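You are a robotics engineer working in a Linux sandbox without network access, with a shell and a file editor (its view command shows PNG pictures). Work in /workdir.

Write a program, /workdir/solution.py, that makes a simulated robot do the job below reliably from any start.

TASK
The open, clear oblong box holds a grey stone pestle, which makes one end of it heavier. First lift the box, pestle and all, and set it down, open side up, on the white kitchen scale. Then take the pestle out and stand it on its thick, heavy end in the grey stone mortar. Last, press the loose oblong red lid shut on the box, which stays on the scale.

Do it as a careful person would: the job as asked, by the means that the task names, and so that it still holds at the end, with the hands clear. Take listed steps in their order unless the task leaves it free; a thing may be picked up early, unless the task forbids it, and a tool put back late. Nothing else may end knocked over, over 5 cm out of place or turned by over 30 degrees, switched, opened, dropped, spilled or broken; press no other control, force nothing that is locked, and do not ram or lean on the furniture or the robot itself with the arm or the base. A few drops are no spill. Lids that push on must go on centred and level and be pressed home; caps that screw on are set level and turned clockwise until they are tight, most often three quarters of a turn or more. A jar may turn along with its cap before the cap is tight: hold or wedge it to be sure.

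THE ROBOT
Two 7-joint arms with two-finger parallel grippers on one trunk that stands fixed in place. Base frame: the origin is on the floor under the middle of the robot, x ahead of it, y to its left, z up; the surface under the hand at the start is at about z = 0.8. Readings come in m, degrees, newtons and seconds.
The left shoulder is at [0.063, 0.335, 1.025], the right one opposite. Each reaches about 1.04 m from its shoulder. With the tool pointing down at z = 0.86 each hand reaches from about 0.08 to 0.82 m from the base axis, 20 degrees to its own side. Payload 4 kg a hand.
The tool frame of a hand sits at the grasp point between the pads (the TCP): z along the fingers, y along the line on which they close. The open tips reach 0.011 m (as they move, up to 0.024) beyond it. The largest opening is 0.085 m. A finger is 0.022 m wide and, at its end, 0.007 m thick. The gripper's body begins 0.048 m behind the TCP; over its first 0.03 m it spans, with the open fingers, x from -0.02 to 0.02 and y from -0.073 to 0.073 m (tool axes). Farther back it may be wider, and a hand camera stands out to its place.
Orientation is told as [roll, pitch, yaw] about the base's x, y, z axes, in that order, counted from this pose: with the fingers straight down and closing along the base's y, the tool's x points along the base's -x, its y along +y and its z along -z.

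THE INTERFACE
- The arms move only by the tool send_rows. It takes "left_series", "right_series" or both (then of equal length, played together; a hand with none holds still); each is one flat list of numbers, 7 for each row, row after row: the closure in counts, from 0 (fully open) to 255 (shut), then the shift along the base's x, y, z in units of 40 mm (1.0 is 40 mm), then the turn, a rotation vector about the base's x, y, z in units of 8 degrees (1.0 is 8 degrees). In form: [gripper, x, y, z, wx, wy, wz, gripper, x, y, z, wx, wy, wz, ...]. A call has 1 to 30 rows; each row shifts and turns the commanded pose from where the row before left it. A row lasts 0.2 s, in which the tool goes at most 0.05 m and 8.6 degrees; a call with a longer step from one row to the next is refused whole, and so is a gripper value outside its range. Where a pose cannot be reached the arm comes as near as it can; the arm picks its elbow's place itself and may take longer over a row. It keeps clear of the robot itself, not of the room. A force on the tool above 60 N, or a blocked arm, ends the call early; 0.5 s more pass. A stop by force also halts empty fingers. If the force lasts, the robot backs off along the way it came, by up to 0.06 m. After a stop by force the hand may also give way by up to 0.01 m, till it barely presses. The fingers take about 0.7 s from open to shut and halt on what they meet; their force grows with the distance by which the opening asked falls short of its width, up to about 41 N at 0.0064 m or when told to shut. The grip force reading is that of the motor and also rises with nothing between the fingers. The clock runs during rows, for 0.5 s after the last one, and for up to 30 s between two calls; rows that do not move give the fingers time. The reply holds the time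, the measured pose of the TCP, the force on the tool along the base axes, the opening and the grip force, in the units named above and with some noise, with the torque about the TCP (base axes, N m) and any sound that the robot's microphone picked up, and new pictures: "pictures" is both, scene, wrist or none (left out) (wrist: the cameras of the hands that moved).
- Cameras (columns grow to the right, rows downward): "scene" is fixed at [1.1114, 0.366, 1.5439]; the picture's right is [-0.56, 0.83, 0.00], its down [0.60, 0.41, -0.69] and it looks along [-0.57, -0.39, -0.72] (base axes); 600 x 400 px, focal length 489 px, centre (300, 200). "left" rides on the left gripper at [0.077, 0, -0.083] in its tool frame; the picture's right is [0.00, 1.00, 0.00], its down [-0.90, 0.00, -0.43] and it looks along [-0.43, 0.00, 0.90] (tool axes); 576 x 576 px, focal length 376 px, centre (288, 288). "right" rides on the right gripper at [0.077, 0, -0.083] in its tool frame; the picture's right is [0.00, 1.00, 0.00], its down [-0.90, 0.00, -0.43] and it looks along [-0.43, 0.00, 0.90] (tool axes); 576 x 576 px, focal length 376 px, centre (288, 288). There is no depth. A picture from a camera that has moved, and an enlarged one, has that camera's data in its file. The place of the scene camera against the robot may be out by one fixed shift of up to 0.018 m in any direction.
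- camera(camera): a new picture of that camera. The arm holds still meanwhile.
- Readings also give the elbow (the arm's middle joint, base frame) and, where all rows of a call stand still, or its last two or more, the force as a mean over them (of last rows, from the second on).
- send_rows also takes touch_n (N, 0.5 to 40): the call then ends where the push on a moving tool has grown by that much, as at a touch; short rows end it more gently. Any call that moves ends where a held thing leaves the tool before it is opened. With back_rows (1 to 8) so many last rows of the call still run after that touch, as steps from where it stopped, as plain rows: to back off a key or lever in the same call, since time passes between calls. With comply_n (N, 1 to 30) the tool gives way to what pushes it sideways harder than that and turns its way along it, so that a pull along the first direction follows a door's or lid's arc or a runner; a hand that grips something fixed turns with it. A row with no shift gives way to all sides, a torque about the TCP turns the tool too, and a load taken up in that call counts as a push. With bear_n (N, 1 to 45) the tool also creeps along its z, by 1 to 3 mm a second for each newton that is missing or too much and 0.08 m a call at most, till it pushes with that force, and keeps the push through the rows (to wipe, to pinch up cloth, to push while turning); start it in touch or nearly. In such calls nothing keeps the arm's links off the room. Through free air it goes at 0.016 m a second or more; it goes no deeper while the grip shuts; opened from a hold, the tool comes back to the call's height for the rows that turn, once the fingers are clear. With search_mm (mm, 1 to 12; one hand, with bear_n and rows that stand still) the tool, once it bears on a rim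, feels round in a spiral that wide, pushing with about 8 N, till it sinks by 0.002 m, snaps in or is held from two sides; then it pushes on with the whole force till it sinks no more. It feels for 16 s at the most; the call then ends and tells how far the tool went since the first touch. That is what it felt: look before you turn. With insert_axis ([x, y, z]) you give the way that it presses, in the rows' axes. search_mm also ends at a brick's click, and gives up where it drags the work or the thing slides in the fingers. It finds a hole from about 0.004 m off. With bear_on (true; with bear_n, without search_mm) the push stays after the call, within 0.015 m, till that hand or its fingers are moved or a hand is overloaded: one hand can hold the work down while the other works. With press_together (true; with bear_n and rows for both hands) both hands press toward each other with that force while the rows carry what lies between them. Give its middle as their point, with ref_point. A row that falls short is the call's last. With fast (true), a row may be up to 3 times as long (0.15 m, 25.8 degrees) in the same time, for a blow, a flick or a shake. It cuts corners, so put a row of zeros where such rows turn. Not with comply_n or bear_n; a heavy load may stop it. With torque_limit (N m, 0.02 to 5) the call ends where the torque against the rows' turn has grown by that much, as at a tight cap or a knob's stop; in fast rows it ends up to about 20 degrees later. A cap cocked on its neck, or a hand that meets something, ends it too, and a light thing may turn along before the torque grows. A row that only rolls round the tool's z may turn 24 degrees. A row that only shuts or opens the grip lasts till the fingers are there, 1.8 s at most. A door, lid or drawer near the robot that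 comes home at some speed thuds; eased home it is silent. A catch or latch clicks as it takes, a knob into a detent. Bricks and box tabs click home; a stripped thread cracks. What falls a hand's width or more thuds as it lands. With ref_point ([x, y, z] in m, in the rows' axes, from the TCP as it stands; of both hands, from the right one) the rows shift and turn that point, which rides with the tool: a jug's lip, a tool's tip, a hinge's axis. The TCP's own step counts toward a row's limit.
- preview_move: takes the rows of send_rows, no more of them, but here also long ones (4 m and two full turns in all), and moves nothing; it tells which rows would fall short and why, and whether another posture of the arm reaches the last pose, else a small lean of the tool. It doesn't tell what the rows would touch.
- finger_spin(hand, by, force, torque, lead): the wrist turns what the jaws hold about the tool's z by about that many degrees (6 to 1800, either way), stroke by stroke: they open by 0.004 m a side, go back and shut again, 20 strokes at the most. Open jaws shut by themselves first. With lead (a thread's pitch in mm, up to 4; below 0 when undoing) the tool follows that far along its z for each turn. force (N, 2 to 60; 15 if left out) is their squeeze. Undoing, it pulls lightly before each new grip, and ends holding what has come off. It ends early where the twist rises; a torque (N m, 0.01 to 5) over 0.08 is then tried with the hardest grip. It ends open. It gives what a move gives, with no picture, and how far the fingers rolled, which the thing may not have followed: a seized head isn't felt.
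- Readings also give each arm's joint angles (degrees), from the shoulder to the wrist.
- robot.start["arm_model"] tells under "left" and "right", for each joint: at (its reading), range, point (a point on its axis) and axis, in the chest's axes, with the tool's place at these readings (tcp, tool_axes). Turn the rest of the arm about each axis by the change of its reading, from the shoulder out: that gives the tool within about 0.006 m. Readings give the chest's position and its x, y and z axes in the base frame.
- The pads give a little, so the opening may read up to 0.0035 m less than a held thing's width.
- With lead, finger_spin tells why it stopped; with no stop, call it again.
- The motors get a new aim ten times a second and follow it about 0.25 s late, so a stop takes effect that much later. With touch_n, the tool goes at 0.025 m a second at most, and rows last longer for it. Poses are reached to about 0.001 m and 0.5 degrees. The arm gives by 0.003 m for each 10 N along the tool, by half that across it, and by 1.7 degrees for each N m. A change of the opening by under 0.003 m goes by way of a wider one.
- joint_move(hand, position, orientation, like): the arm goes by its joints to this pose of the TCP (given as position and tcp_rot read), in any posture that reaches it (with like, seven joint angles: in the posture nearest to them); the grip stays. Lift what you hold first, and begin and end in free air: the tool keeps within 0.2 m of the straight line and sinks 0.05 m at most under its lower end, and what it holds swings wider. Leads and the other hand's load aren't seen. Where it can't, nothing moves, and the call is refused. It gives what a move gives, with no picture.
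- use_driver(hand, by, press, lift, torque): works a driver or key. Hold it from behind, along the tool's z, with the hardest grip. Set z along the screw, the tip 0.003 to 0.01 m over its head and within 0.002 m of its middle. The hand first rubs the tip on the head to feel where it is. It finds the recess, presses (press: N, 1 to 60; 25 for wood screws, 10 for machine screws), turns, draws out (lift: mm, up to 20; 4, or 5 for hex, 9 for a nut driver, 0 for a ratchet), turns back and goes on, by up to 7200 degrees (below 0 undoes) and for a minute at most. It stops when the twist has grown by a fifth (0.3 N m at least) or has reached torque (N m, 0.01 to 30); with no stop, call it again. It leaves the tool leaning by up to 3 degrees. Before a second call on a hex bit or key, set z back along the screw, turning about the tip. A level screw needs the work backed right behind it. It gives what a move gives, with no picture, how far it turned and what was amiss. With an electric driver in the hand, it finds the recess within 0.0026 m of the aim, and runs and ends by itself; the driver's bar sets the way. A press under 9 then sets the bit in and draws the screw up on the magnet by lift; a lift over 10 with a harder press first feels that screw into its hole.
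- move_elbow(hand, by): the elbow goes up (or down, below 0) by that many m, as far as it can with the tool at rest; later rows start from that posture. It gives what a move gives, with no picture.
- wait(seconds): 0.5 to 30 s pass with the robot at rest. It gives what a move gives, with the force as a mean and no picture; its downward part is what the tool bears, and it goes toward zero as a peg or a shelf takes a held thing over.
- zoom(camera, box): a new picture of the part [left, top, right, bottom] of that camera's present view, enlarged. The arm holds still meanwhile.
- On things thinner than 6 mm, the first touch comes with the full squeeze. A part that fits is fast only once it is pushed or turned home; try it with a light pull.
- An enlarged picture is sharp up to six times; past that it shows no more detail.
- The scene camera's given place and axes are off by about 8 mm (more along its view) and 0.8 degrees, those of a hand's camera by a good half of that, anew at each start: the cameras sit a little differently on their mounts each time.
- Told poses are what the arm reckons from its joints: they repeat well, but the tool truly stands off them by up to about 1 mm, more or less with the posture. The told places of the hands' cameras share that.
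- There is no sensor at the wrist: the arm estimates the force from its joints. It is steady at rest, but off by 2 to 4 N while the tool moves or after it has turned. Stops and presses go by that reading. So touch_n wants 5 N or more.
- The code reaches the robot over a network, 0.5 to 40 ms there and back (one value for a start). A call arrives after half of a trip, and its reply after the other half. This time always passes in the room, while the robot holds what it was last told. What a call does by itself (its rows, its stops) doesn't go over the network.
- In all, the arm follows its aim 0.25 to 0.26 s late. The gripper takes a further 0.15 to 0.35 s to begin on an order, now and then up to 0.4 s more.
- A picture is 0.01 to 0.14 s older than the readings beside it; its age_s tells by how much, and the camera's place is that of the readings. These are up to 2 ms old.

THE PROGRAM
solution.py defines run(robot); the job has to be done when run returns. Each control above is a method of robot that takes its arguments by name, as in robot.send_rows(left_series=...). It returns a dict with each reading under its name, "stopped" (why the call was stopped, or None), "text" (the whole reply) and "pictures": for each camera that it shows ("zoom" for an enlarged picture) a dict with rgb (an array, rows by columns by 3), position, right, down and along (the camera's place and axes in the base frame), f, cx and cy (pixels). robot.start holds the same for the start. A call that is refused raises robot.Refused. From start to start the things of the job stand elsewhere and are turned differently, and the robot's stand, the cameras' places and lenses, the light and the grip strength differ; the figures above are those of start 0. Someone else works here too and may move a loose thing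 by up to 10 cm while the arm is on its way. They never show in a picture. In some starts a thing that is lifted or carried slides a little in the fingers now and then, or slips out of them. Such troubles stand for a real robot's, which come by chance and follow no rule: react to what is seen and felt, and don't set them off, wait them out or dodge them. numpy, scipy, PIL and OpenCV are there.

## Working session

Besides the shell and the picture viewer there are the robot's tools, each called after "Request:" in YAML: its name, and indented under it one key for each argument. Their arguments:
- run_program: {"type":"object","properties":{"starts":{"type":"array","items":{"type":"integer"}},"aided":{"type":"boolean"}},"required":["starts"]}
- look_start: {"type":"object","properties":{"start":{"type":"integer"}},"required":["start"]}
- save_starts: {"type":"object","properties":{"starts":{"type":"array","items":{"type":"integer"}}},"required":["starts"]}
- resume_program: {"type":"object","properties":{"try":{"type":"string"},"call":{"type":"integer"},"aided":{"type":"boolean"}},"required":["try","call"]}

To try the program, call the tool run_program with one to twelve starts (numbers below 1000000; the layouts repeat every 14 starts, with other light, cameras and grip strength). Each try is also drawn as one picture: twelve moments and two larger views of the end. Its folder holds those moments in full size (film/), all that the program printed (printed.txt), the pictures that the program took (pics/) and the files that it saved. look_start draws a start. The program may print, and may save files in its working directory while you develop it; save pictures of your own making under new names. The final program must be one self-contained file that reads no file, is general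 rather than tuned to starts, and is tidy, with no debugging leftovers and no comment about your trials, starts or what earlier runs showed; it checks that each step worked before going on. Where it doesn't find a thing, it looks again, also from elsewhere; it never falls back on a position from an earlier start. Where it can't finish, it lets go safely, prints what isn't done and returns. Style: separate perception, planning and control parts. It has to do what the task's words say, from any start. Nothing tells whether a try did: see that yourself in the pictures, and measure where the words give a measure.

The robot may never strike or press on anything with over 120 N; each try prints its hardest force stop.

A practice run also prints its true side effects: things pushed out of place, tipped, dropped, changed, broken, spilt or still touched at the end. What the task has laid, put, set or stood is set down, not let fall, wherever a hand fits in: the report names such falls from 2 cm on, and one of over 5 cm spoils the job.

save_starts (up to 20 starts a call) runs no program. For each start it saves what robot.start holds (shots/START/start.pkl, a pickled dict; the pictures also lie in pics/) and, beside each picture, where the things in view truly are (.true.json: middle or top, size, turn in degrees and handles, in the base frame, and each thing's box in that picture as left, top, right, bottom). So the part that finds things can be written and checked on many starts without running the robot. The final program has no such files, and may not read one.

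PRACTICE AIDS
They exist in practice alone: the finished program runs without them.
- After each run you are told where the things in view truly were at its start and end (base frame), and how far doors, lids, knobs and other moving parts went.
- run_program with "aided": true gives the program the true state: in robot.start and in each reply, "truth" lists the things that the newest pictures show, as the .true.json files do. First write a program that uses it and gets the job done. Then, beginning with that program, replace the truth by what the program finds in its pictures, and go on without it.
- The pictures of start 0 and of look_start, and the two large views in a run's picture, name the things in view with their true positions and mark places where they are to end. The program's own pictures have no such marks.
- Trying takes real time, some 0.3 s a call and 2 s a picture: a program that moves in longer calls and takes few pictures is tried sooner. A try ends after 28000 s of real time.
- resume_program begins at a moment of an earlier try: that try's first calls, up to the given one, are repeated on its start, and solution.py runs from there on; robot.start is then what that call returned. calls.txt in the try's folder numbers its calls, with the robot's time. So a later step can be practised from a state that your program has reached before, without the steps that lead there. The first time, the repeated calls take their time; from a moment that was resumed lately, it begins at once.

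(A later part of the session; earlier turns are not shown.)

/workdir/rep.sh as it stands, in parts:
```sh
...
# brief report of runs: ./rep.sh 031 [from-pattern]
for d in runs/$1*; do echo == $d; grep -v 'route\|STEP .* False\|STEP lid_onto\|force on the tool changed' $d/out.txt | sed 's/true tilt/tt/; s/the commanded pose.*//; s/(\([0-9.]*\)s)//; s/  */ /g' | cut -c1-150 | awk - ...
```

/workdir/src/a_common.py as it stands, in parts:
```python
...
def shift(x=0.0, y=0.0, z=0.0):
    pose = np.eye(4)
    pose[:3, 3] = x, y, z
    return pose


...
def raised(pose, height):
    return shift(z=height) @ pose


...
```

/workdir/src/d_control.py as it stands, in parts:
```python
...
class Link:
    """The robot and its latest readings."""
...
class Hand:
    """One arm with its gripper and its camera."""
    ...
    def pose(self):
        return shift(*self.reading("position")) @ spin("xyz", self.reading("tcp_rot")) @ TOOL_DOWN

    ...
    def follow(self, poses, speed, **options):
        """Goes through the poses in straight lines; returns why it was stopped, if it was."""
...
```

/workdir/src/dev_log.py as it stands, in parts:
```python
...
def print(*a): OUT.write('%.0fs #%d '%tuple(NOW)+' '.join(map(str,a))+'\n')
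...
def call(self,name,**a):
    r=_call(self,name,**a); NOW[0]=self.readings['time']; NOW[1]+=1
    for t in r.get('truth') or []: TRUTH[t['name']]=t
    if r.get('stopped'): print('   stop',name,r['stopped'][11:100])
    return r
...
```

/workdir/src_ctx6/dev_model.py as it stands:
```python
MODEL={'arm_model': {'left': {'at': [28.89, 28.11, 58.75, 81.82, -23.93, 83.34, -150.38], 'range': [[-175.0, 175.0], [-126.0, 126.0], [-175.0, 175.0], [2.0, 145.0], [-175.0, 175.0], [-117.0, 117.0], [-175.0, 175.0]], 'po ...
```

```bash
cd /workdir && cat src/a_common.py src/e1_workplace.py src/b4_rim.py
```

```text
"""Set the box on the scale, stand the pestle in the mortar, press the lid shut.

The parts: geometry; perception (from pictures to poses); planning (from poses to paths); control
(from paths to calls); looking (takes the pictures and keeps what they showed); the job's steps.

Lengths are in metres and angles in degrees. A pose is a 4 x 4 matrix in the base frame.
"""
from collections import namedtuple
from itertools import product

import cv2
import numpy as np
from scipy import ndimage
from scipy.optimize import least_squares
from scipy.spatial import KDTree
from scipy.spatial.transform import Rotation


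class Trouble(Exception):
    """A step did not go as planned; the message says what was seen or felt."""


# ======================================================================================
# Geometry
# ======================================================================================

UP = np.array([0.0, 0.0, 1.0])
TOOL_DOWN = np.diag([-1.0, 1.0, -1.0, 1.0])


def shift(x=0.0, y=0.0, z=0.0):
    pose = np.eye(4)
    pose[:3, 3] = x, y, z
    return pose


def spin(axis, degrees):
    pose = np.eye(4)
    pose[:3, :3] = Rotation.from_euler(axis, degrees, degrees=True).as_matrix()
    return pose


def twist(values):
    """The pose made of a shift and a rotation vector in radians."""
    pose = shift(*values[:3])
    pose[:3, :3] = Rotation.from_rotvec(values[3:]).as_matrix()
    return pose


def aim(heading, lean):
    """The tool pointing down but for a lean toward the heading, its camera behind."""
    return spin("z", heading) @ spin("y", -lean) @ TOOL_DOWN


def raised(pose, height):
    return shift(z=height) @ pose


def apply(pose, points):
    return np.asarray(points) @ pose[:3, :3].T + pose[:3, 3]


def unit(vector):
    return np.asarray(vector) / np.linalg.norm(vector, axis=-1, keepdims=True)


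def bearing(vector):
    return np.degrees(np.arctan2(vector[1], vector[0]))


def tilt(pose):
    return np.degrees(np.arccos(np.clip(pose[2, 2], -1, 1)))


def difference(start, end):
    """The shift and the rotation vector (degrees) from one pose to another, in base axes."""
    turn = Rotation.from_matrix(end[..., :3, :3] @ np.swapaxes(start[..., :3, :3], -1, -2))
    return end[..., :3, 3] - start[..., :3, 3], turn.as_rotvec(degrees=True)


def apart(start, end):
    """The distance and the angle between two poses."""
    return tuple(np.linalg.norm(part, axis=-1) for part in difference(start, end))


def between(start, end, share):
    """The pose that lies this share of the straight way from start to end."""
    offset, turn = difference(start, end)
    pose = start.copy()
    pose[..., :3, 3] += share * offset
    rotation = Rotation.from_rotvec(share * turn, degrees=True).as_matrix()
    pose[..., :3, :3] = rotation @ start[..., :3, :3]
    return pose


def level_gap(first, second):
    """How far apart two poses are, seen from above."""
    return np.linalg.norm(first[:2, 3] - second[:2, 3])


def levelled(pose, height):
    """The pose laid flat at that height."""
    return shift(*pose[:2, 3], height) @ spin("z", bearing(pose[:3, 0]))


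def like(pose, other):
    """Of the two poses of an oblong thing that look the same, the one nearer to the other."""
    return pose @ spin("z", 180 * (pose[:3, 0] @ other[:3, 0] < 0))


# ======================================================================================
# Looking
# ======================================================================================

Sight = namedtuple("Sight", "views cloud target time")


class Workplace:
    """What the robot has seen of the counter, and the looks that keep that up to date."""

    def __init__(self, robot):
        self.link = Link(robot)
        self.hands = [Hand(self.link, side) for side in ("left", "right")]
        self.counter = 0.8
        self.middle = np.array([0.6, 0.0, self.counter])
        self.things = {}
        self.haunts = []
        self.clutter = np.empty((0, 3))
        self.sight = None

    @property
    def floor(self):
        """The height above which a hand moves freely."""
        return self.counter + 0.2

    def obstacles(self, *names):
        """Points on the tall clutter that was seen, and on these things of the job."""
        points = self.clutter
        for haunt in self.haunts:
            points = points[np.linalg.norm(points[:, :2] - haunt[:2, 3], axis=1) > 0.1]
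        shapes = {"box": rim_stretches()[0][:, ::4].reshape(-1, 3),
                  "mortar": oblong(0.125, 0.125, 0.0625),
                  "pestle": np.outer(np.linspace(-0.085, 0.085, 18), [1, 0, 0])}
        return np.vstack([points] + [apply(self.things[name], shapes[name]) for name in names])

    def park(self, hand):
        if not hand.parked:
            hand.go(best_route([hand], parking_paths(hand.arm)).posture, self.floor)
            hand.parked = True

    def take_up(self, route):
        """Gets the other hand out of the way and this one to the start of its route."""
        for other in self.hands:
            if other is not route.hand:
                self.park(other)
        route.hand.parked = False
        route.hand.go(route.posture, self.floor)
        return route.hand

    def glance(self):
        """Notes where the fixed camera shows the lid and the scale, roughly."""
        for _ in range(2):
            views = [View(self.link.call("camera", camera="scene")["pictures"]["scene"])]
            found = {"lid": find_lid(views, self.counter + LID_HEIGHT),
                     "scale": find_scale(views, self.counter)}
            self.things.update({name: pose for name, pose in found.items() if pose is not None})
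            if self.things:
                self.middle[:2] = next(iter(self.things.values()))[:2, 3]
                return
            for hand in self.hands:
                self.park(hand)

    def check_camera(self, hand):
        """Finds out, once, how the hand's camera sits on its mount."""
        outward = (self.middle - hand.arm.shoulder) * [1, 1, 0]
        for reach in (0.62, 0.56, 0.5):
            if hand.mount is not None:
                return
            spot = self.middle - unit(outward) * (np.linalg.norm(outward) - reach)
            try:
                paths = calibration_paths(spot)
                route = best_route([hand], paths)
                self.take_up(route).grip(FULL_OPENING)
                pictures = []
                for pose in paths[route.index]:
                    hand.move(pose)
                    pictures.append(hand.picture())
                hand.mount, self.counter = calibrate(pictures, spot)
            except Trouble as trouble:
                print(f"Checking the {hand.side} camera: {trouble}")
        if hand.mount is None:
            raise Trouble(f"the {hand.side} camera could not be checked")

    def look(self, target, distance, slant=0):
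        """Two views of the target from side by side, and the points that they show."""
        last = self.sight
        if (last and last.time == self.link.readings["time"]
                and np.linalg.norm(last.target - np.r_[target, distance]) < 0.04):
            return last
        paths, costs = stereo_paths(target, distance, slant, self.floor)
        route = best_route(self.hands, paths, costs, fresh_camera=2)
        if route.hand.mount is None:
            self.check_camera(route.hand)
            route = best_route([route.hand], paths, costs)
        hand = self.take_up(route)
        if hand.closure:
            hand.grip(FULL_OPENING)
        views = [hand.view()]
        hand.move(paths[route.index][1], slack=0.03)
        views.append(hand.view())
        cloud = stereo(*views, self.counter, target)
        self.clutter = thinned(np.vstack([self.clutter, tall_points(cloud, self.counter)]), 0.005)
        self.sight = Sight(views, cloud, np.r_[target, distance], self.link.readings["time"])
        return self.sight

    def recognise(self, name, sight, hint, reach):
        """The thing's pose, if this sight shows it; the hint tells where it is expected."""
        if name == "scale":
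            return find_scale(sight.views, self.counter)
        if name == "lid":
            return find_lid(sight.views, max(hint[2, 3], self.counter + LID_HEIGHT))
        if name == "mortar":
            return find_mortar(sight.cloud, self.counter)
        if name == "box":
            scale = find_scale(sight.views, self.counter)
            if scale is not None:
                self.things["scale"] = like(scale, self.things["scale"])
            return find_box(sight.views, hint, reach, self.things["scale"])
        return find_pestle(sight.cloud, sight.views[0].pose[:3, 3], hint, reach,
                           find_mortar(sight.cloud, self.counter))

    def search(self, name):
        """Looks from high up where the thing was last seen, then all round that place."""
        centre = self.things[name][:3, 3] if name in self.things else self.middle
        turns = bearing(centre) + np.array([0, -60, 60, -120, 120, 180])
        ring = [centre + apply(spin("z", turn), [0.2, 0, 0]) for turn in turns]
        for spot in [centre] + ring:
            try:
                pose = self.recognise(name, self.look(spot, 0.52), shift(*spot), 0.28)
            except Trouble as trouble:
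                print(f"Looking for the {name}: {trouble}")
                continue
            if pose is not None:
                self.things[name] = pose
                return
        raise Trouble(f"the {name} is nowhere in sight")

    def locate(self, name):
        """The thing's pose, from a close look; it is searched for if it is not where it was."""
        for slant in (0, 15, 30):
            if name not in self.things:
                self.search(name)
            hint = self.things[name]
            steep = name == "mortar" or name == "pestle" and hint[2, 0] < -0.6
            sight = self.look(hint[:3, 3], 0.31, 35 if steep else slant)
            pose = self.recognise(name, sight, hint, 0.11)
            if pose is None:
                self.search(name)
                continue
            self.things[name] = pose
            self.haunts.append(pose)
            if level_gap(pose, hint) < 0.06:
                return pose
        raise Trouble(f"the {name} does not show clearly")


def rim_stretches(count=28, samples=16):
    """Points along the box's rim in stretches of equal length, and their outward normals."""
    closed = np.vstack([RIM, RIM[:1]])
    way = np.r_[0, np.cumsum(np.linalg.norm(np.diff(closed, axis=0), axis=1))]
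    even = np.linspace(0, way[-1], count * samples, endpoint=False)
    points = np.transpose([np.interp(even, way, axis) for axis in closed.T])
    normals = unit(np.cross(np.roll(points, -2, axis=0) - np.roll(points, 2, axis=0), [0, 0, 1]))
    return points.reshape(count, samples, 3), normals.reshape(count, samples, 3)


def backdrop(view, scale):
    """Per pixel: 1 before the counter, -1 before the scale, 0 at its edge and at the fingers."""
    inside = np.zeros(view.clear.shape, np.uint8)
    cv2.fillConvexPoly(inside, cv2.convexHull(np.int32(view.project(apply(scale, SCALE)))), 1)
    edge = cv2.morphologyEx(inside, cv2.MORPH_GRADIENT, np.ones((7, 7)))
    return (1.0 - 2 * inside) * (view.clear & (edge == 0))


def lightening(grey, sigma):
    """Per pixel, the way in which it gets lighter, in units of the grain nearby."""
    slopes = np.dstack(np.gradient(blurred(grey, sigma)))
    steepness = np.linalg.norm(slopes, axis=2)
    grain = blurred(steepness, 3 * sigma) + 0.3 / sigma
    return slopes / np.hypot(0.5 * steepness, grain)[..., None]


def rough_rims(views, centre, reach, scale):
    """The few best matches for a clear box, which lightens the counter and darkens the scale."""
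    grid = level_grid(centre, reach + 0.1, 0.001)
    inward = sum(lightening(view.sample(view.grey, grid), 1)
                 * view.sample(backdrop(view, scale), grid)[..., None] for view in views)
    points, normals = (part.reshape(-1, 3) for part in rim_stretches())
    guesses = []
    for turn in (spin("z", yaw) for yaw in range(0, 180, 2)):
        rows, columns = np.round(apply(turn, points)[:, :2].T / 0.001).astype(int) + 100
        pattern = np.zeros((201, 201, 2), np.float32)
        pattern[rows, columns] = -apply(turn, normals)[:, :2]
        score = cv2.matchTemplate(np.float32(inward), pattern, cv2.TM_CCORR)
        row, column = np.unravel_index(score.argmax(), score.shape)
        guesses.append((score.max(), shift(*grid[row + 100, column + 100]) @ turn))
    return [pose for _, pose in sorted(guesses, key=lambda guess: -guess[0])[:6]]


def rim_evidence(view, probes, scale):
    """How much each probe looks like the rim's edge: a step on the counter, a line on the scale."""
    profile = np.median(view.sample(view.grey, probes), axis=1)
    sign = np.trunc(1.2 * view.sample(backdrop(view, scale), probes).mean(1))
    step = -ndimage.gaussian_filter1d(profile, 2, axis=1, order=1) * (sign > 0)
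    smooth = ndimage.gaussian_filter1d(profile, 1, axis=1)
    line = np.roll(ndimage.black_tophat(smooth, (1, 17)), 3, axis=1) * (sign < 0)
    return (step / (abs(step).max(1, keepdims=True) + 1)
            + line / (line.max(1, keepdims=True) + 1.5)), abs(sign)


def fit_rim(views, pose, scale):
    """Moves a level pose of the rim onto the edges nearby; gives how well they agree, and it."""
    points, normals = rim_stretches()
    levers = np.dstack([normals[..., :2], np.cross(points, normals)[..., 2] / 0.06]).mean(1)
    offsets = np.arange(-50, 51) * 0.0002
    for step in (0.0006, 0.0002, 0.00005):
        probes = apply(pose, points[:, :, None] + offsets[:, None] * normals[:, :, None])
        evidence, seen = np.mean([rim_evidence(view, probes, scale) for view in views], axis=0)
        moves = (np.indices((25, 25, 17)).reshape(3, -1).T - [12, 12, 8]) * step
        support = sum(np.interp(moves @ lever, offsets, row)
                      for lever, row in zip(levers, evidence))
        x, y, turn = moves[support.argmax()]
        pose = pose @ twist([x, y, 0, 0, 0, turn / 0.06])
    return support.max() / max(seen[:, 50].sum(), 0.7 * len(points)), pose


def find_box(views, hint, reach, scale):
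    """The pose of the box, on the counter or on the scale, within reach of the hint, or None."""
    rim = scale[2, 3] + BOX_HEIGHT
    guesses = [hint] + rough_rims(views, np.r_[hint[:2, 3], rim - SCALE_HEIGHT], reach, scale)
    if level_gap(hint, scale) < reach + 0.08:
        guesses += rough_rims(views, np.r_[scale[:2, 3], rim], 0.08, scale)
    fits = [fit_rim(views, guess, scale) for guess in guesses]
    agreement, pose = max(fits, key=lambda fit: fit[0])
    return pose if agreement > 0.38 else None


def hangs_low(view, tool, grip, scale):
    """Whether the held box's rim clearly shows well below where a rigid grip would have it.

    A box that slips in the pinch first slides down to its lip and then swings down about that.
    """
    box, pinch, side = tool @ np.linalg.inv(grip), shift(*grip[:2, 3]), np.sign(grip[1, 3])
    slips = [shift(z=-0.003 * min(step, 9)) @ spin("x", side * (6 + 2 * max(step - 9, 0)))
             for step in range(-2, 27)]
    plays = [shift(0.0015 * along, 0.001 * across) @ spin("y", 4 * pitch)
             for along, across, pitch in product(range(-2, 3), range(-2, 3), range(-5, 6))]
    poses = box @ pinch @ np.vstack(np.array(plays)[:, None] @ slips) @ np.linalg.inv(pinch)
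    points, normals = (part[:, ::4].reshape(-1, 3) for part in rim_stretches())
    rims, insides = (band @ np.swapaxes(poses[:, :3, :3], 1, 2) + poses[:, None, :3, 3]
                     for band in (points, points - 0.001 * normals))
    inward = unit(view.project(insides) - view.project(rims))[..., ::-1]
    sign = view.sample(backdrop(view, scale), rims)
    edges = sign * (view.sample(lightening(view.grey, 3), rims) * inward).sum(2)
    support = (edges - 0.6 * abs(sign)).sum(1)
    low = rims[..., 2].min(1) < box[2, 3] - 0.026
    return support[low].max() > support[~low].max() + 2.5
```

```bash
cd /workdir && ls; ls runs 2>/dev/null | tail -30; ls tries 2>/dev/null | tail -30
```

```text
__pycache__
body.py
build.sh
kin.py
lib0.py
mont.py
pics
rep.sh
runs
shots
solution.py
src
src_ctx6
st11.py
start0
tmp
057_start309
057_start315
058_start315
059_start321
059_start322
059_start323
059_start324
059_start325
059_start326
059_start327
059_start328
059_start329
059_start330
060_start152006
060_start277519
060_start331874
060_start409263
060_start48211
060_start518840
060_start603118
060_start744905
060_start812377
060_start90337
060_start905552
060_start987001
061_start987001
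062_start987001
063_start987001
064_start987001
065_start987001
```

```bash
cd /workdir && cat src/b3_outlines.py; sed -n 1,60p src/b1_views.py; cat runs/060_start987001/printed.txt; sed -n 145,200p runs/060_start987001/calls.txt | cut -c1-200
```

```text
def oblong(length, width, corner, height=0.0):
    """Points round a level rectangle with rounded corners, counterclockwise."""
    angles = np.radians(np.add.outer([0, 90, 180, 270], np.linspace(0, 90, 8))).ravel()
    signs = np.repeat([[1, 1], [-1, 1], [-1, -1], [1, -1]], 8, axis=0)
    flat = signs * (np.array([length, width]) / 2 - corner)
    return np.c_[flat + corner * np.c_[np.cos(angles), np.sin(angles)], np.full(32, height)]


# Each thing's frame lies in the middle of its top, with x along its length.
LID = np.vstack([oblong(0.164, 0.0915, 0.0265), oblong(0.17, 0.0975, 0.0295, -0.0033),
                 oblong(0.17, 0.0975, 0.0295, -0.018), oblong(0.1712, 0.048, 0.001, -0.008)])
LID_HEIGHT, LID_SKIRT, LID_RECESS, LID_ON_RIM = 0.027, 0.018, 0.004, 0.0085
SCALE = np.vstack([oblong(0.218, 0.168, 0.016), oblong(0.218, 0.168, 0.016, -0.005)])
SCALE_HEIGHT = 0.018
RIM = oblong(0.162, 0.09, 0.025)
BOX_HEIGHT = 0.0607
LEVEL, UPRIGHT, FREE = [0, 1, 5], [0, 1, 2, 5], [0, 1, 2, 3, 4, 5]    # how a fit may move


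def outlines(view, field, level):
    """The outline of each patch where the field exceeds the level, as far as it can be seen."""
    zoom = 3
    mask = cv2.resize(field.astype(np.float32), None, fx=zoom, fy=zoom) > level
    mask = cv2.morphologyEx(mask.astype(np.uint8), cv2.MORPH_OPEN, np.ones((7, 7)))
    visible = ndimage.binary_erosion(view.clear, iterations=2)
    for contour in cv2.findContours(mask, cv2.RETR_EXTERNAL, cv2.CHAIN_APPROX_NONE)[0]:
        contour = contour[visible[contour[..., 1] // zoom, contour[..., 0] // zoom]]
        if len(contour) > 50 * zoom:
            yield (contour[::len(contour) // 300 + 1] + 0.5) / zoom - 0.5


def fit_outlines(sightings, solid, pose, freedom):
    """Moves a convex solid till its silhouette lies on the outline in each (view, outline).

    Gives its pose, the share of the outlines that fit, and the share of the silhouette they cover.
    """
    def moved(values):
        return pose @ twist(np.bincount(freedom, values, 6))

    def gaps(values, view, outline):
        pixels = view.project(apply(moved(values), solid))
        hull = pixels[cv2.convexHull(np.float32(pixels), returnPoints=False)[:, 0]]
        edges = np.roll(hull, -1, axis=0) - hull
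        lengths = np.linalg.norm(edges, axis=1) + 1e-9
        normals = edges[:, ::-1] * [1, -1] / lengths[:, None]
        step = np.median(np.linalg.norm(np.diff(outline, axis=0), axis=1))
        misses = (outline @ normals.T - (hull * normals).sum(1)).max(1)
        return misses, np.mean(misses < 2), step * (abs(misses) < 2).sum() / lengths.sum()

    values = np.zeros(len(freedom))
    for softness in (4, 0.5):
        values = least_squares(lambda v: np.hstack([gaps(v, *one)[0] for one in sightings]), values,
                               loss="cauchy", f_scale=softness, x_scale="jac", max_nfev=25).x
    return moved(values), *np.mean([gaps(values, *one)[1:] for one in sightings], axis=0)


def best_patch(view, field, levels, solid, height, freedom):
    """The pose of the solid and the outline of the patch that fits it best, or None."""
    size = np.ptp(solid[:, :2], axis=0)
    best, quality = None, 0.7
    for level in levels:
        for outline in outlines(view, field, level):
            flat = view.at_height(outline, height)[:, :2]
            centre, sides, angle = cv2.minAreaRect(np.float32(flat))
            ratio = np.sort(sides)[::-1] / size
            if ratio.min() > 0.65 and ratio.max() < 1.7:
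                pose = shift(*centre, height) @ spin("z", angle + 90 * (sides[0] < sides[1]))
                pose, fitting, covered = fit_outlines([(view, outline)], solid, pose, freedom)
                if min(fitting ** 2, covered) > quality and abs(pose[2, 3] - height) < 0.08:
                    best, quality = (pose, outline), min(fitting ** 2, covered)
        if quality > 0.9:
            break
    return best


def redness(view):
    """How red each pixel is, with the red things in view at about 1."""
    excess = view.rgb[..., 0] - view.rgb[..., 1:].mean(2)
    red = view.rgb[..., 1:].max(2) < 0.55 * view.rgb[..., 0]
    return excess / (np.percentile(excess[red], 70) if red.sum() > 200 else np.inf)


def find_lid(views, height):
    """The lid's pose, with its top at about that height and at any tilt, or None."""
    patches = [(view, best_patch(view, redness(view), (0.45, 0.33, 0.6), LID, height, FREE))
               for view in views]
    sightings = [(view, patch[1]) for view, patch in patches if patch]
    fits = [fit_outlines(sightings, LID, patch[0], FREE) for _, patch in patches if patch]
    return max(fits, key=lambda fit: fit[2])[0] if fits else None


def follow_lid(view, guess):
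    """The lid's pose close to the guess, from as much of it as shows, or None."""
    for freedom in (LEVEL, UPRIGHT):
        fits = [fit_outlines([(view, outline)], LID, guess, freedom)
                for outline in outlines(view, redness(view), 0.45)]
        fits = [(covered, pose) for pose, fitting, covered in fits
                if fitting > 0.8 and covered > 0.08 and apart(pose, guess)[0] < 0.02]
        if fits:
            return max(fits, key=lambda fit: fit[0])[1]
    return None


def find_scale(views, counter):
    """The scale's pose, with x pointing away from its display, or None."""
    for view in views:
        white = view.rgb.min(2)
        levels = np.percentile(white[view.clear], 98) * np.array([0.7, 0.8, 0.6, 0.5])
        patch = best_patch(view, white, levels, SCALE, counter + SCALE_HEIGHT, UPRIGHT)
        if patch:
            pose = raised(patch[0], counter + SCALE_HEIGHT - patch[0][2, 3])
            strip = level_grid([0.085, 0, 0], 0.065, 0.001)[53:78]
            ends = [view.sample(white, apply(patch[0], strip * [way, way, 1])) for way in (1, -1)]
            marks = [np.mean(end < 0.85 * np.percentile(end, 90)) for end in ends]
            return pose @ spin("z", 180 * (marks[0] > marks[1]))
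    return None


# ======================================================================================
# Perception
# ======================================================================================

class View:
    """A picture with the pose of its camera, corrected for how the camera sits on its mount.

    `clear` marks the pixels that fingers with the given opening do not hide.
    """

    def __init__(self, picture, mount=np.eye(4), opening=None):
        self.rgb = np.asarray(picture["rgb"], np.float32)
        self.told = shift(*picture["position"])
        axes = np.transpose([picture["right"], picture["down"], picture["along"]])
        self.told[:3, :3] = Rotation.from_matrix(axes).as_matrix()
        self.pose = self.told @ mount
        self.lens = np.array([[picture["f"], 0, picture["cx"] - 0.5],
                              [0, picture["f"], picture["cy"] - 0.5], [0, 0, 1]])
        rows, columns = np.indices(self.rgb.shape[:2])
        across = (columns - picture["cx"]) / picture["f"]
        down = (rows - picture["cy"]) / picture["f"]
        self.clear = np.ones(rows.shape, bool)
        if opening is not None:
            self.clear = down < np.select([abs(across) < 3.5 * opening - 0.045, abs(across) < 0.48],
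                                          [0.6, 0.06], 0.25)

    @property
    def grey(self):
        return self.rgb.mean(2)

    @property
    def to_rays(self):
        """Takes (column, row, 1) to the direction in which that pixel looks."""
        return self.pose[:3, :3] @ np.linalg.inv(self.lens)

    def project(self, points):
        image = apply(np.linalg.inv(self.pose), points) @ self.lens.T
        return image[..., :2] / np.maximum(image[..., 2:], 1e-3)

    def rays(self, pixels):
        return np.insert(pixels, 2, 1, axis=-1) @ self.to_rays.T

    def at_height(self, pixels, height):
        """The points at that height which these pixels show."""
        rays = self.rays(np.asarray(pixels, float))
        depth = (height - self.pose[2, 3]) / np.minimum(rays[..., 2], -1e-3)
        return self.pose[:3, 3] + rays * depth[..., None]

    def sample(self, image, points):
        """The image's values where the points show; zero outside of it."""
        pixels = self.project(points).astype(np.float32)
        grid = pixels.reshape(-1, *pixels.shape[-2:])
        values = cv2.remap(image.astype(np.float32), grid, None, cv2.INTER_LINEAR)
        return values.reshape(pixels.shape[:-1] + image.shape[2:])


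def level_grid(centre, reach, cell):
    """Points of a level square around the centre; the first index runs along x."""
shut_box: the left hand was stopped in row 10 (left hand): the held thing left the tool; the commanded pose is now the measured one
shut_box: the box hangs too low in the fingers to clear the scale
shut_box: the left hand was stopped in row 10 (left hand): the held thing left the tool; the commanded pose is now the measured one
The job is done.
145 260.1 s camera
146 265.3 s send_rows
147 267.6 s send_rows
148 268.6 s wait
149 268.6 s camera
150 270.2 s send_rows
151 271.8 s send_rows
152 273.1 s send_rows
153 275.4 s send_rows
154 276.6 s send_rows
155 278.6 s send_rows
156 280.1 s joint_move
157 282.0 s send_rows
158 283.0 s wait
159 283.0 s camera
160 284.0 s send_rows
161 285.0 s wait
162 285.0 s camera
163 289.5 s joint_move
164 290.5 s wait
165 290.5 s camera
166 291.5 s send_rows
167 292.5 s wait
168 292.5 s camera
169 300.6 s joint_move
170 301.6 s wait
171 301.6 s camera
172 302.6 s send_rows
173 303.6 s wait
174 303.6 s camera
175 312.4 s joint_move
176 313.4 s wait
177 313.4 s camera
178 318.1 s send_rows
179 319.6 s send_rows
180 322.9 s send_rows
181 324.2 s send_rows
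182 325.5 s send_rows
183 326.8 s send_rows
184 327.9 s send_rows
185 330.3 s send_rows
186 332.4 s joint_move
187 333.9 s send_rows
188 334.9 s wait
189 334.9 s camera
190 336.0 s send_rows
191 337.0 s wait
192 337.0 s camera
193 342.2 s joint_move
194 343.2 s wait
195 343.2 s camera
196 344.1 s send_rows
197 345.1 s wait
198 345.1 s camera
199 353.0 s joint_move
200 354.0 s wait
```

```bash
cd /workdir && cat src/dev_t.py; cat src/dev_log.py; cat build.sh; for d in 061 062 063 064 065; do echo == $d; cat runs/${d}_start987001/printed.txt | head -20; tail -3 runs/${d}_start987001/calls.txt; ls runs/${d}_start987001; done
```

```text
def run(robot):
    s = robot.start
    print({k: s[k] for k in s if k.startswith("left_") and k[5:8] in ("pos", "tcp", "gri")}, s["stopped"])
    r = robot.camera(camera="scene")
    u, v = View(r["pictures"]["scene"]).project(np.array([[0.63, 0.0, 0.87]]))[0]
    robot.zoom(camera="scene", box=[int(max(0, u - 150)), int(max(0, v - 110)), int(min(600, u + 150)), int(min(400, v + 110))])


import builtins, io, pickle, time, traceback
np.set_printoptions(linewidth=200, precision=4, suppress=True)
OUT=io.StringIO(); LOG=[]; TRUTH={}; NOW=[0,0]
def print(*a): OUT.write('%.0fs #%d '%tuple(NOW)+' '.join(map(str,a))+'\n')
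_call=Link.call
def call(self,name,**a):
    r=_call(self,name,**a); NOW[0]=self.readings['time']; NOW[1]+=1
    for t in r.get('truth') or []: TRUTH[t['name']]=t
    if r.get('stopped'): print('   stop',name,r['stopped'][11:100])
    return r
Link.call=call
def TT(n):
    t=TRUTH.get({'box':'food box','scale':'kitchen scale pan'}.get(n,n))
    if not t: return None
    if n=='box': return shift(*t['centre'])@spin('z',t['yaw'])@shift(z=0.0305)
    if n=='lid': return shift(*t['centre'])@spin('z',t['yaw'])@shift(z=0.0088)
    if n=='pestle': return shift(*t['centre'])@spin('z',t['yaw'])@spin('y',-t['tilt'])
    if n=='mortar': return shift(*(t.get('top') or t['centre'])[:2],0.89)
    if n=='scale': return shift(*t['top'])@spin('z',t['yaw']+90)@shift(-0.018)
def show(n,P):
    if P is None: return f'{n} NONE'
    s=f'{n} {P[:3,3]} yaw {bearing(P[:3,0]):.1f} tilt {tilt(P):.1f}'; T=TT(n)
    if T is not None: s+=f'  err {((P[:3,3]-T[:3,3])*1e3).round(1)} {(bearing(P[:3,0])-bearing(T[:3,0])+90)%180-90:.1f} true tilt {TRUTH.get({"box":"food box"}.get(n,n),{}).get("tilt")}'
    return s
_picture=Hand.picture
def picture(self):
    p=_picture(self); q=dict(p); q['rgb']=cv2.imencode('.png',p['rgb'])[1]
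    LOG.append(dict(n=NOW[1],side=self.side,pic=q,truth=dict(TRUTH),pose=self.pose,width=self.width,mount=self.mount)); return p
Hand.picture=picture
def wrap(owner,name,after):
    f=owner[name] if isinstance(owner,dict) else getattr(owner,name)
    def g(*a,**k):
        t0=time.process_time(); r=f(*a,**k); after(r,time.process_time()-t0,*a); return r
    g.__name__=name
    owner.__setitem__(name,g) if isinstance(owner,dict) else setattr(owner,name,g)
G=globals()
wrap(Workplace,'recognise',lambda r,t,s,n,sight,hint,reach:print('see',show(n,r),'far' if reach>0.2 else '','(%.1fs)'%t))
wrap(G,'calibrate',lambda r,t,*a:print('calibrate',(r[0][:3,3]*1e3).round(1),Rotation.from_matrix(r[0][:3,:3]).as_rotvec(degrees=True).round(2),round(r[1],4),'(%.1fs)'%t))
def sagged(r,t,v,tool,grip,scale):
    b=TRUTH.get('food box'); LOG[-1].update(tag='lifted',grip=grip,scale=scale,s=0)
    true=b and tool[2,3]+0.007-(b['centre'][2]+0.0305*np.cos(np.radians(b['tilt']))-0.045*np.sin(np.radians(b['tilt'])))
    print('  sag',r,'true',true and round(true,4),'width',LOG[-1]['width'],'side',np.sign(grip[1,3]),'toolx',round((tool@np.linalg.inv(grip))[:3,0]@tool[:3,0]))
wrap(G,'hangs_low',sagged)
wrap(G,'follow_lid',lambda r,t,*a:print('follow',show('lid',r)))
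wrap(G,'find_box',lambda r,t,v,h,reach,s:reach<0.05 and print('recheck',show('box',r)))
wrap(G,'best_route',lambda r,t,h,p,*a:print('  route',r.hand.side,'%d/%d cost %.2f (%.1fs)'%(r.index,len(p),r.cost,t)))
wrap(Hand,"feel",lambda r,t,h,p,f,*a:print('  feel',f,r,((h.pose[:3,3]-np.reshape(p,(-1,4,4))[-1][:3,3])*1e3).round(1),'F',h.reading('wrist_force')))
wrap(Hand,'press',lambda r,t,h,f:print('  press',np.round(r,4)))
def state(r,t,*a):
    l,b=TRUTH.get('lid'),TRUTH.get('food box')
    if l and b: print('   truth lid',l['centre'],l['yaw'],l['tilt'],'box',b['centre'],b['yaw'],b['tilt'])
wrap(Job,'carry_lid',state)
wrap(Hand,'grip',lambda r,t,h,o:o==0 and print('  shut',h.width))
def lag(what):
    def after(r,t,h,*a):
        d,an=difference(h.aimed,h.pose)
        if np.linalg.norm(d)>0.004 or np.linalg.norm(an)>2: print('  lag',what,h.side,(d*1e3).round(0),an.round(0),'at',h.aimed[:3,3],'q',h.posture,'want',a[0] if what=='hop' else '')
    return after
wrap(Hand,'hop',lag('hop')); wrap(Hand,'follow',lag('follow'))
for n in ('box_onto_scale','pestle_into_mortar','lid_onto_box','shut_box','nudge'): wrap(Job,n,lambda r,t,*a,n=n:print('STEP',n,r))
_run=run
def run(robot):
    for t in robot.start.get('truth') or []: TRUTH[t['name']]=t
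    try: _run(robot)
    except Exception: traceback.print_exc(file=OUT); builtins.print('CRASH')
    pickle.dump(LOG,open('log.pkl','wb')); open('out.txt','w').write(OUT.getvalue()); builtins.print(OUT.getvalue().splitlines()[-1])
#!/bin/sh
cd /workdir; cat src/a_common.py src/b[0-9]*.py src/c_planning.py src/c2_paths.py src/d_control.py src/e[0-9]*.py "$@" > solution.py; python3 -m py_compile solution.py; wc -l solution.py
== 061
{'left_position': [0.5028, 0.0055, 0.8766], 'left_tcp_rot': [-1.3, 0.2, 105.7], 'left_wrist_force': [-0.1, 2.5, 7.2], 'left_grip_width': 0.0068, 'left_grip_force': 43.8} None
food box [0.544, 0.005, 0.851] 106.0 4
lid [0.777, 0.036, 0.818] -139.0 0
182 324.2 s camera
183 324.3 s camera
184 324.3 s zoom
calls.txt
film
film.png
pics
printed.txt
solution.py
== 062
{'left_position': [0.4999, 0.0048, 0.9283], 'left_tcp_rot': [0.1, 0.0, 105.5], 'left_wrist_force': [0.8, 0.1, -1.5], 'left_grip_width': 0.0068, 'left_grip_force': 43.6} None
food box [0.54, 0.004, 0.901] 106.0 6
lid [0.777, 0.036, 0.818] -139.0 0
183 325.5 s camera
184 325.6 s camera
185 325.6 s zoom
calls.txt
film
film.png
pics
printed.txt
solution.py
== 063
{'left_position': [0.5011, 0.0047, 0.8776], 'left_tcp_rot': [-0.3, 0.5, 105.6], 'left_wrist_force': [-3.7, -2.6, 0.7], 'left_grip_width': 0.0068, 'left_grip_force': 43.5} stopped in row 14 (left hand): the force on the tool changed by as much as was asked; the commanded pose now lies on the row's line, as far along as the tool got
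food box [0.541, 0.004, 0.853] 106.0 6
lid [0.777, 0.036, 0.818] -139.0 0
184 329.1 s camera
185 329.1 s camera
186 329.1 s zoom
calls.txt
film
film.png
pics
printed.txt
solution.py
== 064
{'left_position': [0.6496, -0.0412, 0.949], 'left_tcp_rot': [3.0, 24.4, 162.9], 'left_grip_width': 0.0, 'left_grip_force': 35.0} stopped in row 10 (left hand): the held thing left the tool; the commanded pose is now the measured one
153 275.4 s send_rows
154 275.4 s camera
155 275.5 s zoom
calls.txt
film
film.png
pics
printed.txt
solution.py
== 065
{'left_position': [0.7293, 0.0062, 0.8495], 'left_tcp_rot': [-0.3, 20.1, 134.9], 'left_grip_width': 0.0121, 'left_grip_force': 44.0} None
152 273.1 s send_rows
153 273.1 s camera
154 273.1 s zoom
calls.txt
film
film.png
pics
printed.txt
solution.py
```

```bash
cd /workdir && cat > src/dev_t.py <<'EOF'

def run(robot):
    robot.start.update(MODEL)
    link = Link(robot)
    hand = Hand(link, "left")
    hand.closure = 255
    def state(tag):
        r = robot.camera(camera="scene")
        T = {t["name"]: t for t in r.get("truth") or []}
        print(tag, "t", r.get("time"), "tcp", hand.pose[:3, 3].round(3), "w", hand.width,
              *[(n, T[n]["centre"], T[n]["yaw"], T[n]["tilt"]) for n in ("food box", "lid") if n in T])
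    state("start")
    link.call("wait", seconds=3)
    state("waited")
    start = hand.pose
    for dz in (0.02, 0.05, 0.09):
        print(hand.follow([raised(start, dz)], 0.2))
        state("lift %.2f" % dz)
    for k in (0.33, 0.66, 1.0):
        print(hand.follow([shift(-0.08 * k, -0.047 * k, 0) @ raised(start, 0.1)], 0.2))
        state("carry %.2f" % k)
EOF
./build.sh src/dev_model.py src/dev_t.py
```

```text
1644 solution.py
```

Request:
resume_program:
  try: "060_start987001"
  call: 152
  aided: true

```text
start 987001: the program ran to its end; ended at 282 s after 15 calls; force stops 0; side effects: none; picture: runs/066_start987001/film.png
truly, at the start (base frame, m): food box middle [0.682, 0.19, 0.83], turned -139.0 degrees; kitchen scale pan top [0.557, -0.02, 0.818], turned -135.0 degrees; pestle middle [0.682, 0.188, 0.843], turned -130.0 degrees; mortar top [0.891, -0.119, 0.824], turned -55.0 degrees; tongs middle [0.382, -0.149, 0.815], turned -43.0 degrees; kitchen scale tare button middle [0.445, 0.015, 0.819], slid to -0.0 (shut 0.0, open 0.002); kitchen scale middle [0.544, -0.007, 0.809], turned -135.0 degrees; soup spoon middle [0.569, -0.23, 0.809], turned -131.0 degrees; bean tub lid middle [0.746, -0.202, 0.897], turned -135.0 degrees; leaf shred middle [0.759, 0.354, 0.801]; leaf shred middle [0.765, 0.345, 0.801]; bean tub middle [0.746, -0.202, 0.85], turned -135.0 degrees; steel mixing bowl middle [0.658, -0.375, 0.845], turned -135.0 degrees; lid middle [0.792, 0.057, 0.818], turned -135.0 degrees
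truly, at the end (base frame, m): food box middle [0.544, 0.006, 0.848], turned 105.0 degrees; kitchen scale pan top [0.557, -0.02, 0.818], turned -135.0 degrees; pestle middle [0.889, -0.118, 0.899], turned -42.0 degrees; mortar top [0.891, -0.119, 0.824], turned -55.0 degrees; kitchen scale middle [0.544, -0.007, 0.809], turned -135.0 degrees; lid middle [0.764, 0.038, 0.818], turned -136.0 degrees; bean tub lid middle [0.746, -0.202, 0.897], turned -135.0 degrees; bean tub middle [0.746, -0.202, 0.85], turned -135.0 degrees; kitchen scale tare button middle [0.445, 0.015, 0.819], slid to -0.0 (shut 0.0, open 0.002); mortar middle [0.891, -0.119, 0.845], turned -55.0 degrees; soup spoon middle [0.569, -0.23, 0.809], turned -131.0 degrees; tongs middle [0.382, -0.149, 0.815], turned -43.0 degrees; starch tub lid middle [0.863, -0.297, 0.897], turned -135.0 degrees; starch tub middle [0.863, -0.297, 0.85], turned -135.0 degrees; steel mixing bowl middle [0.658, -0.375, 0.845], turned -135.0 degrees; leaf shred middle [0.765, 0.345, 0.801]
truly, parts that move: kitchen scale tare button slides from 0 (shut) to 2 (open) mm: -0 at the start, -0 to -0 on the way, -0 at the end
start t None tcp [0.729 0.006 0.85 ] w 0.0121 ('food box', [0.556, -0.022, 0.848], 105.0, 0) ('lid', [0.791, 0.055, 0.818], -135.0, 0)
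waited t None tcp [0.729 0.006 0.85 ] w 0.0121 ('food box', [0.556, -0.022, 0.848], 105.0, 0) ('lid', [0.791, 0.055, 0.818], -135.0, 0)
None
lift 0.02 t None tcp [0.728 0.006 0.867] w 0.0121 ('food box', [0.556, -0.022, 0.848], 105.0, 0) ('lid', [0.79, 0.055, 0.836], -135.0, 0)
None
lift 0.05 t None tcp [0.728 0.006 0.898] w 0.0121 ('food box', [0.556, -0.022, 0.848], 105.0, 0) ('lid', [0.79, 0.055, 0.866], -135.0, 0)
None
lift 0.09 t None tcp [0.728 0.007 0.936] w 0.0121 ('food box', [0.556, -0.022, 0.848], 105.0, 0) ('lid', [0.79, 0.056, 0.905], -135.0, 0)
None
carry 0.33 t None tcp [ 0.702 -0.009  0.948] w 0.0093 ('food box', [0.553, -0.013, 0.848], 105.0, 0) ('lid', [0.764, 0.038, 0.822], -136.0, 2)
stopped in row 1 (left hand): the held thing left the tool; the commanded pose is now the measured one
carry 0.66 t None tcp [ 0.675 -0.025  0.947] w 0.0 ('food box', [0.544, 0.006, 0.848], 105.0, 0) ('lid', [0.764, 0.038, 0.818], -136.0, 0)
None
carry 1.00 t None tcp [ 0.65  -0.041  0.949] w 0.0 ('food box', [0.544, 0.006, 0.848], 105.0, 0) ('lid', [0.764, 0.038, 0.818], -136.0, 0)
```

```bash
cd /workdir; for d in runs/04[17]_* runs/051_* runs/059_* runs/060_*; do n=$(grep -v "job is done" $d/printed.txt | sed 's/the commanded pose.*//; s/the \(left\|right\) hand was stopped in//' | cut -c1-110 | tr '\n' '|'); [ -n "$n" ] && echo "$(basename $d): $n"; done; ls runs/060_start987001 runs/060_start987001/film runs/060_start987001/pics | head -60
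```

```text
041_start300: box_onto_scale: the box has tilted in the fingers|pestle_into_mortar:  row 7 (right hand): the held thing left the tool; |
041_start305: pestle_into_mortar:  row 7 (left hand): the held thing left the tool; |
047_start307: pestle_into_mortar:  row 7 (left hand): the held thing left the tool; |
047_start309: box_onto_scale: the box has tilted in the fingers|box_onto_scale: the box is not firmly in the fingers (opening 0.0000 m)|box_onto_scale: the box has tilted in the fingers|pestle_into_mortar:  row 7 (left hand): the held thing left the tool; |pestle_into_mortar:  row 7 (left hand): the held thing left the tool; |shut_box:  row 8 (left hand): the held thing left the tool; |shut_box:  row 10 (left hand): the held thing left the tool; |
047_start312: shut_box:  row 7 (left hand): the held thing left the tool; |shut_box:  row 9 (left hand): the held thing left the tool; |
051_start315: box_onto_scale: the box does not show clearly|box_onto_scale: the box does not show clearly|box_onto_scale: the box does not show clearly|box_onto_scale: the box does not show clearly|box_onto_scale: the box does not show clearly|box_onto_scale: the box does not show clearly|Not done: setting the box on the scale; standing the pestle in the mortar; pressing the lid shut on the box; s|
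059_start327: shut_box:  row 8 (left hand): the held thing left the tool; |
060_start331874: shut_box:  row 7 (left hand): the held thing left the tool; |
060_start48211: pestle_into_mortar:  row 7 (right hand): the held thing left the tool; |pestle_into_mortar: the pestle is not firmly in the fingers (opening 0.0000 m)|
060_start518840: shut_box:  row 8 (left hand): the held thing left the tool; |shut_box:  row 9 (left hand): the held thing left the tool; |
060_start905552: pestle_into_mortar:  row 7 (right hand): the held thing left the tool; |
060_start987001: shut_box:  row 10 (left hand): the held thing left the tool; |shut_box: the box hangs too low in the fingers to clear the scale|shut_box:  row 10 (left hand): the held thing left the tool; |
runs/060_start987001:
calls.txt
film
film.png
pics
printed.txt
solution.py

runs/060_start987001/film:
00_0s.png
01_17s.png
02_43s.png
03_88s.png
04_113s.png
05_146s.png
06_181s.png
07_229s.png
08_301s.png
09_374s.png
10_443s.png
11_537s.png

runs/060_start987001/pics:
000_left.json
000_left.png
000_right.json
000_right.png
000_scene.json
000_scene.png
001_scene.json
001_scene.png
009_right.json
009_right.png
012_right.json
012_right.png
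016_right.json
016_right.png
019_right.json
019_right.png
023_right.json
023_right.png
026_right.json
026_right.png
030_right.json
030_right.png
033_right.json
033_right.png
037_right.json
037_right.png
040_right.json
040_right.png
044_right.json
044_right.png
047_right.json
047_right.png
051_right.json
051_right.png
054_right.json
054_right.png
058_right.json
```

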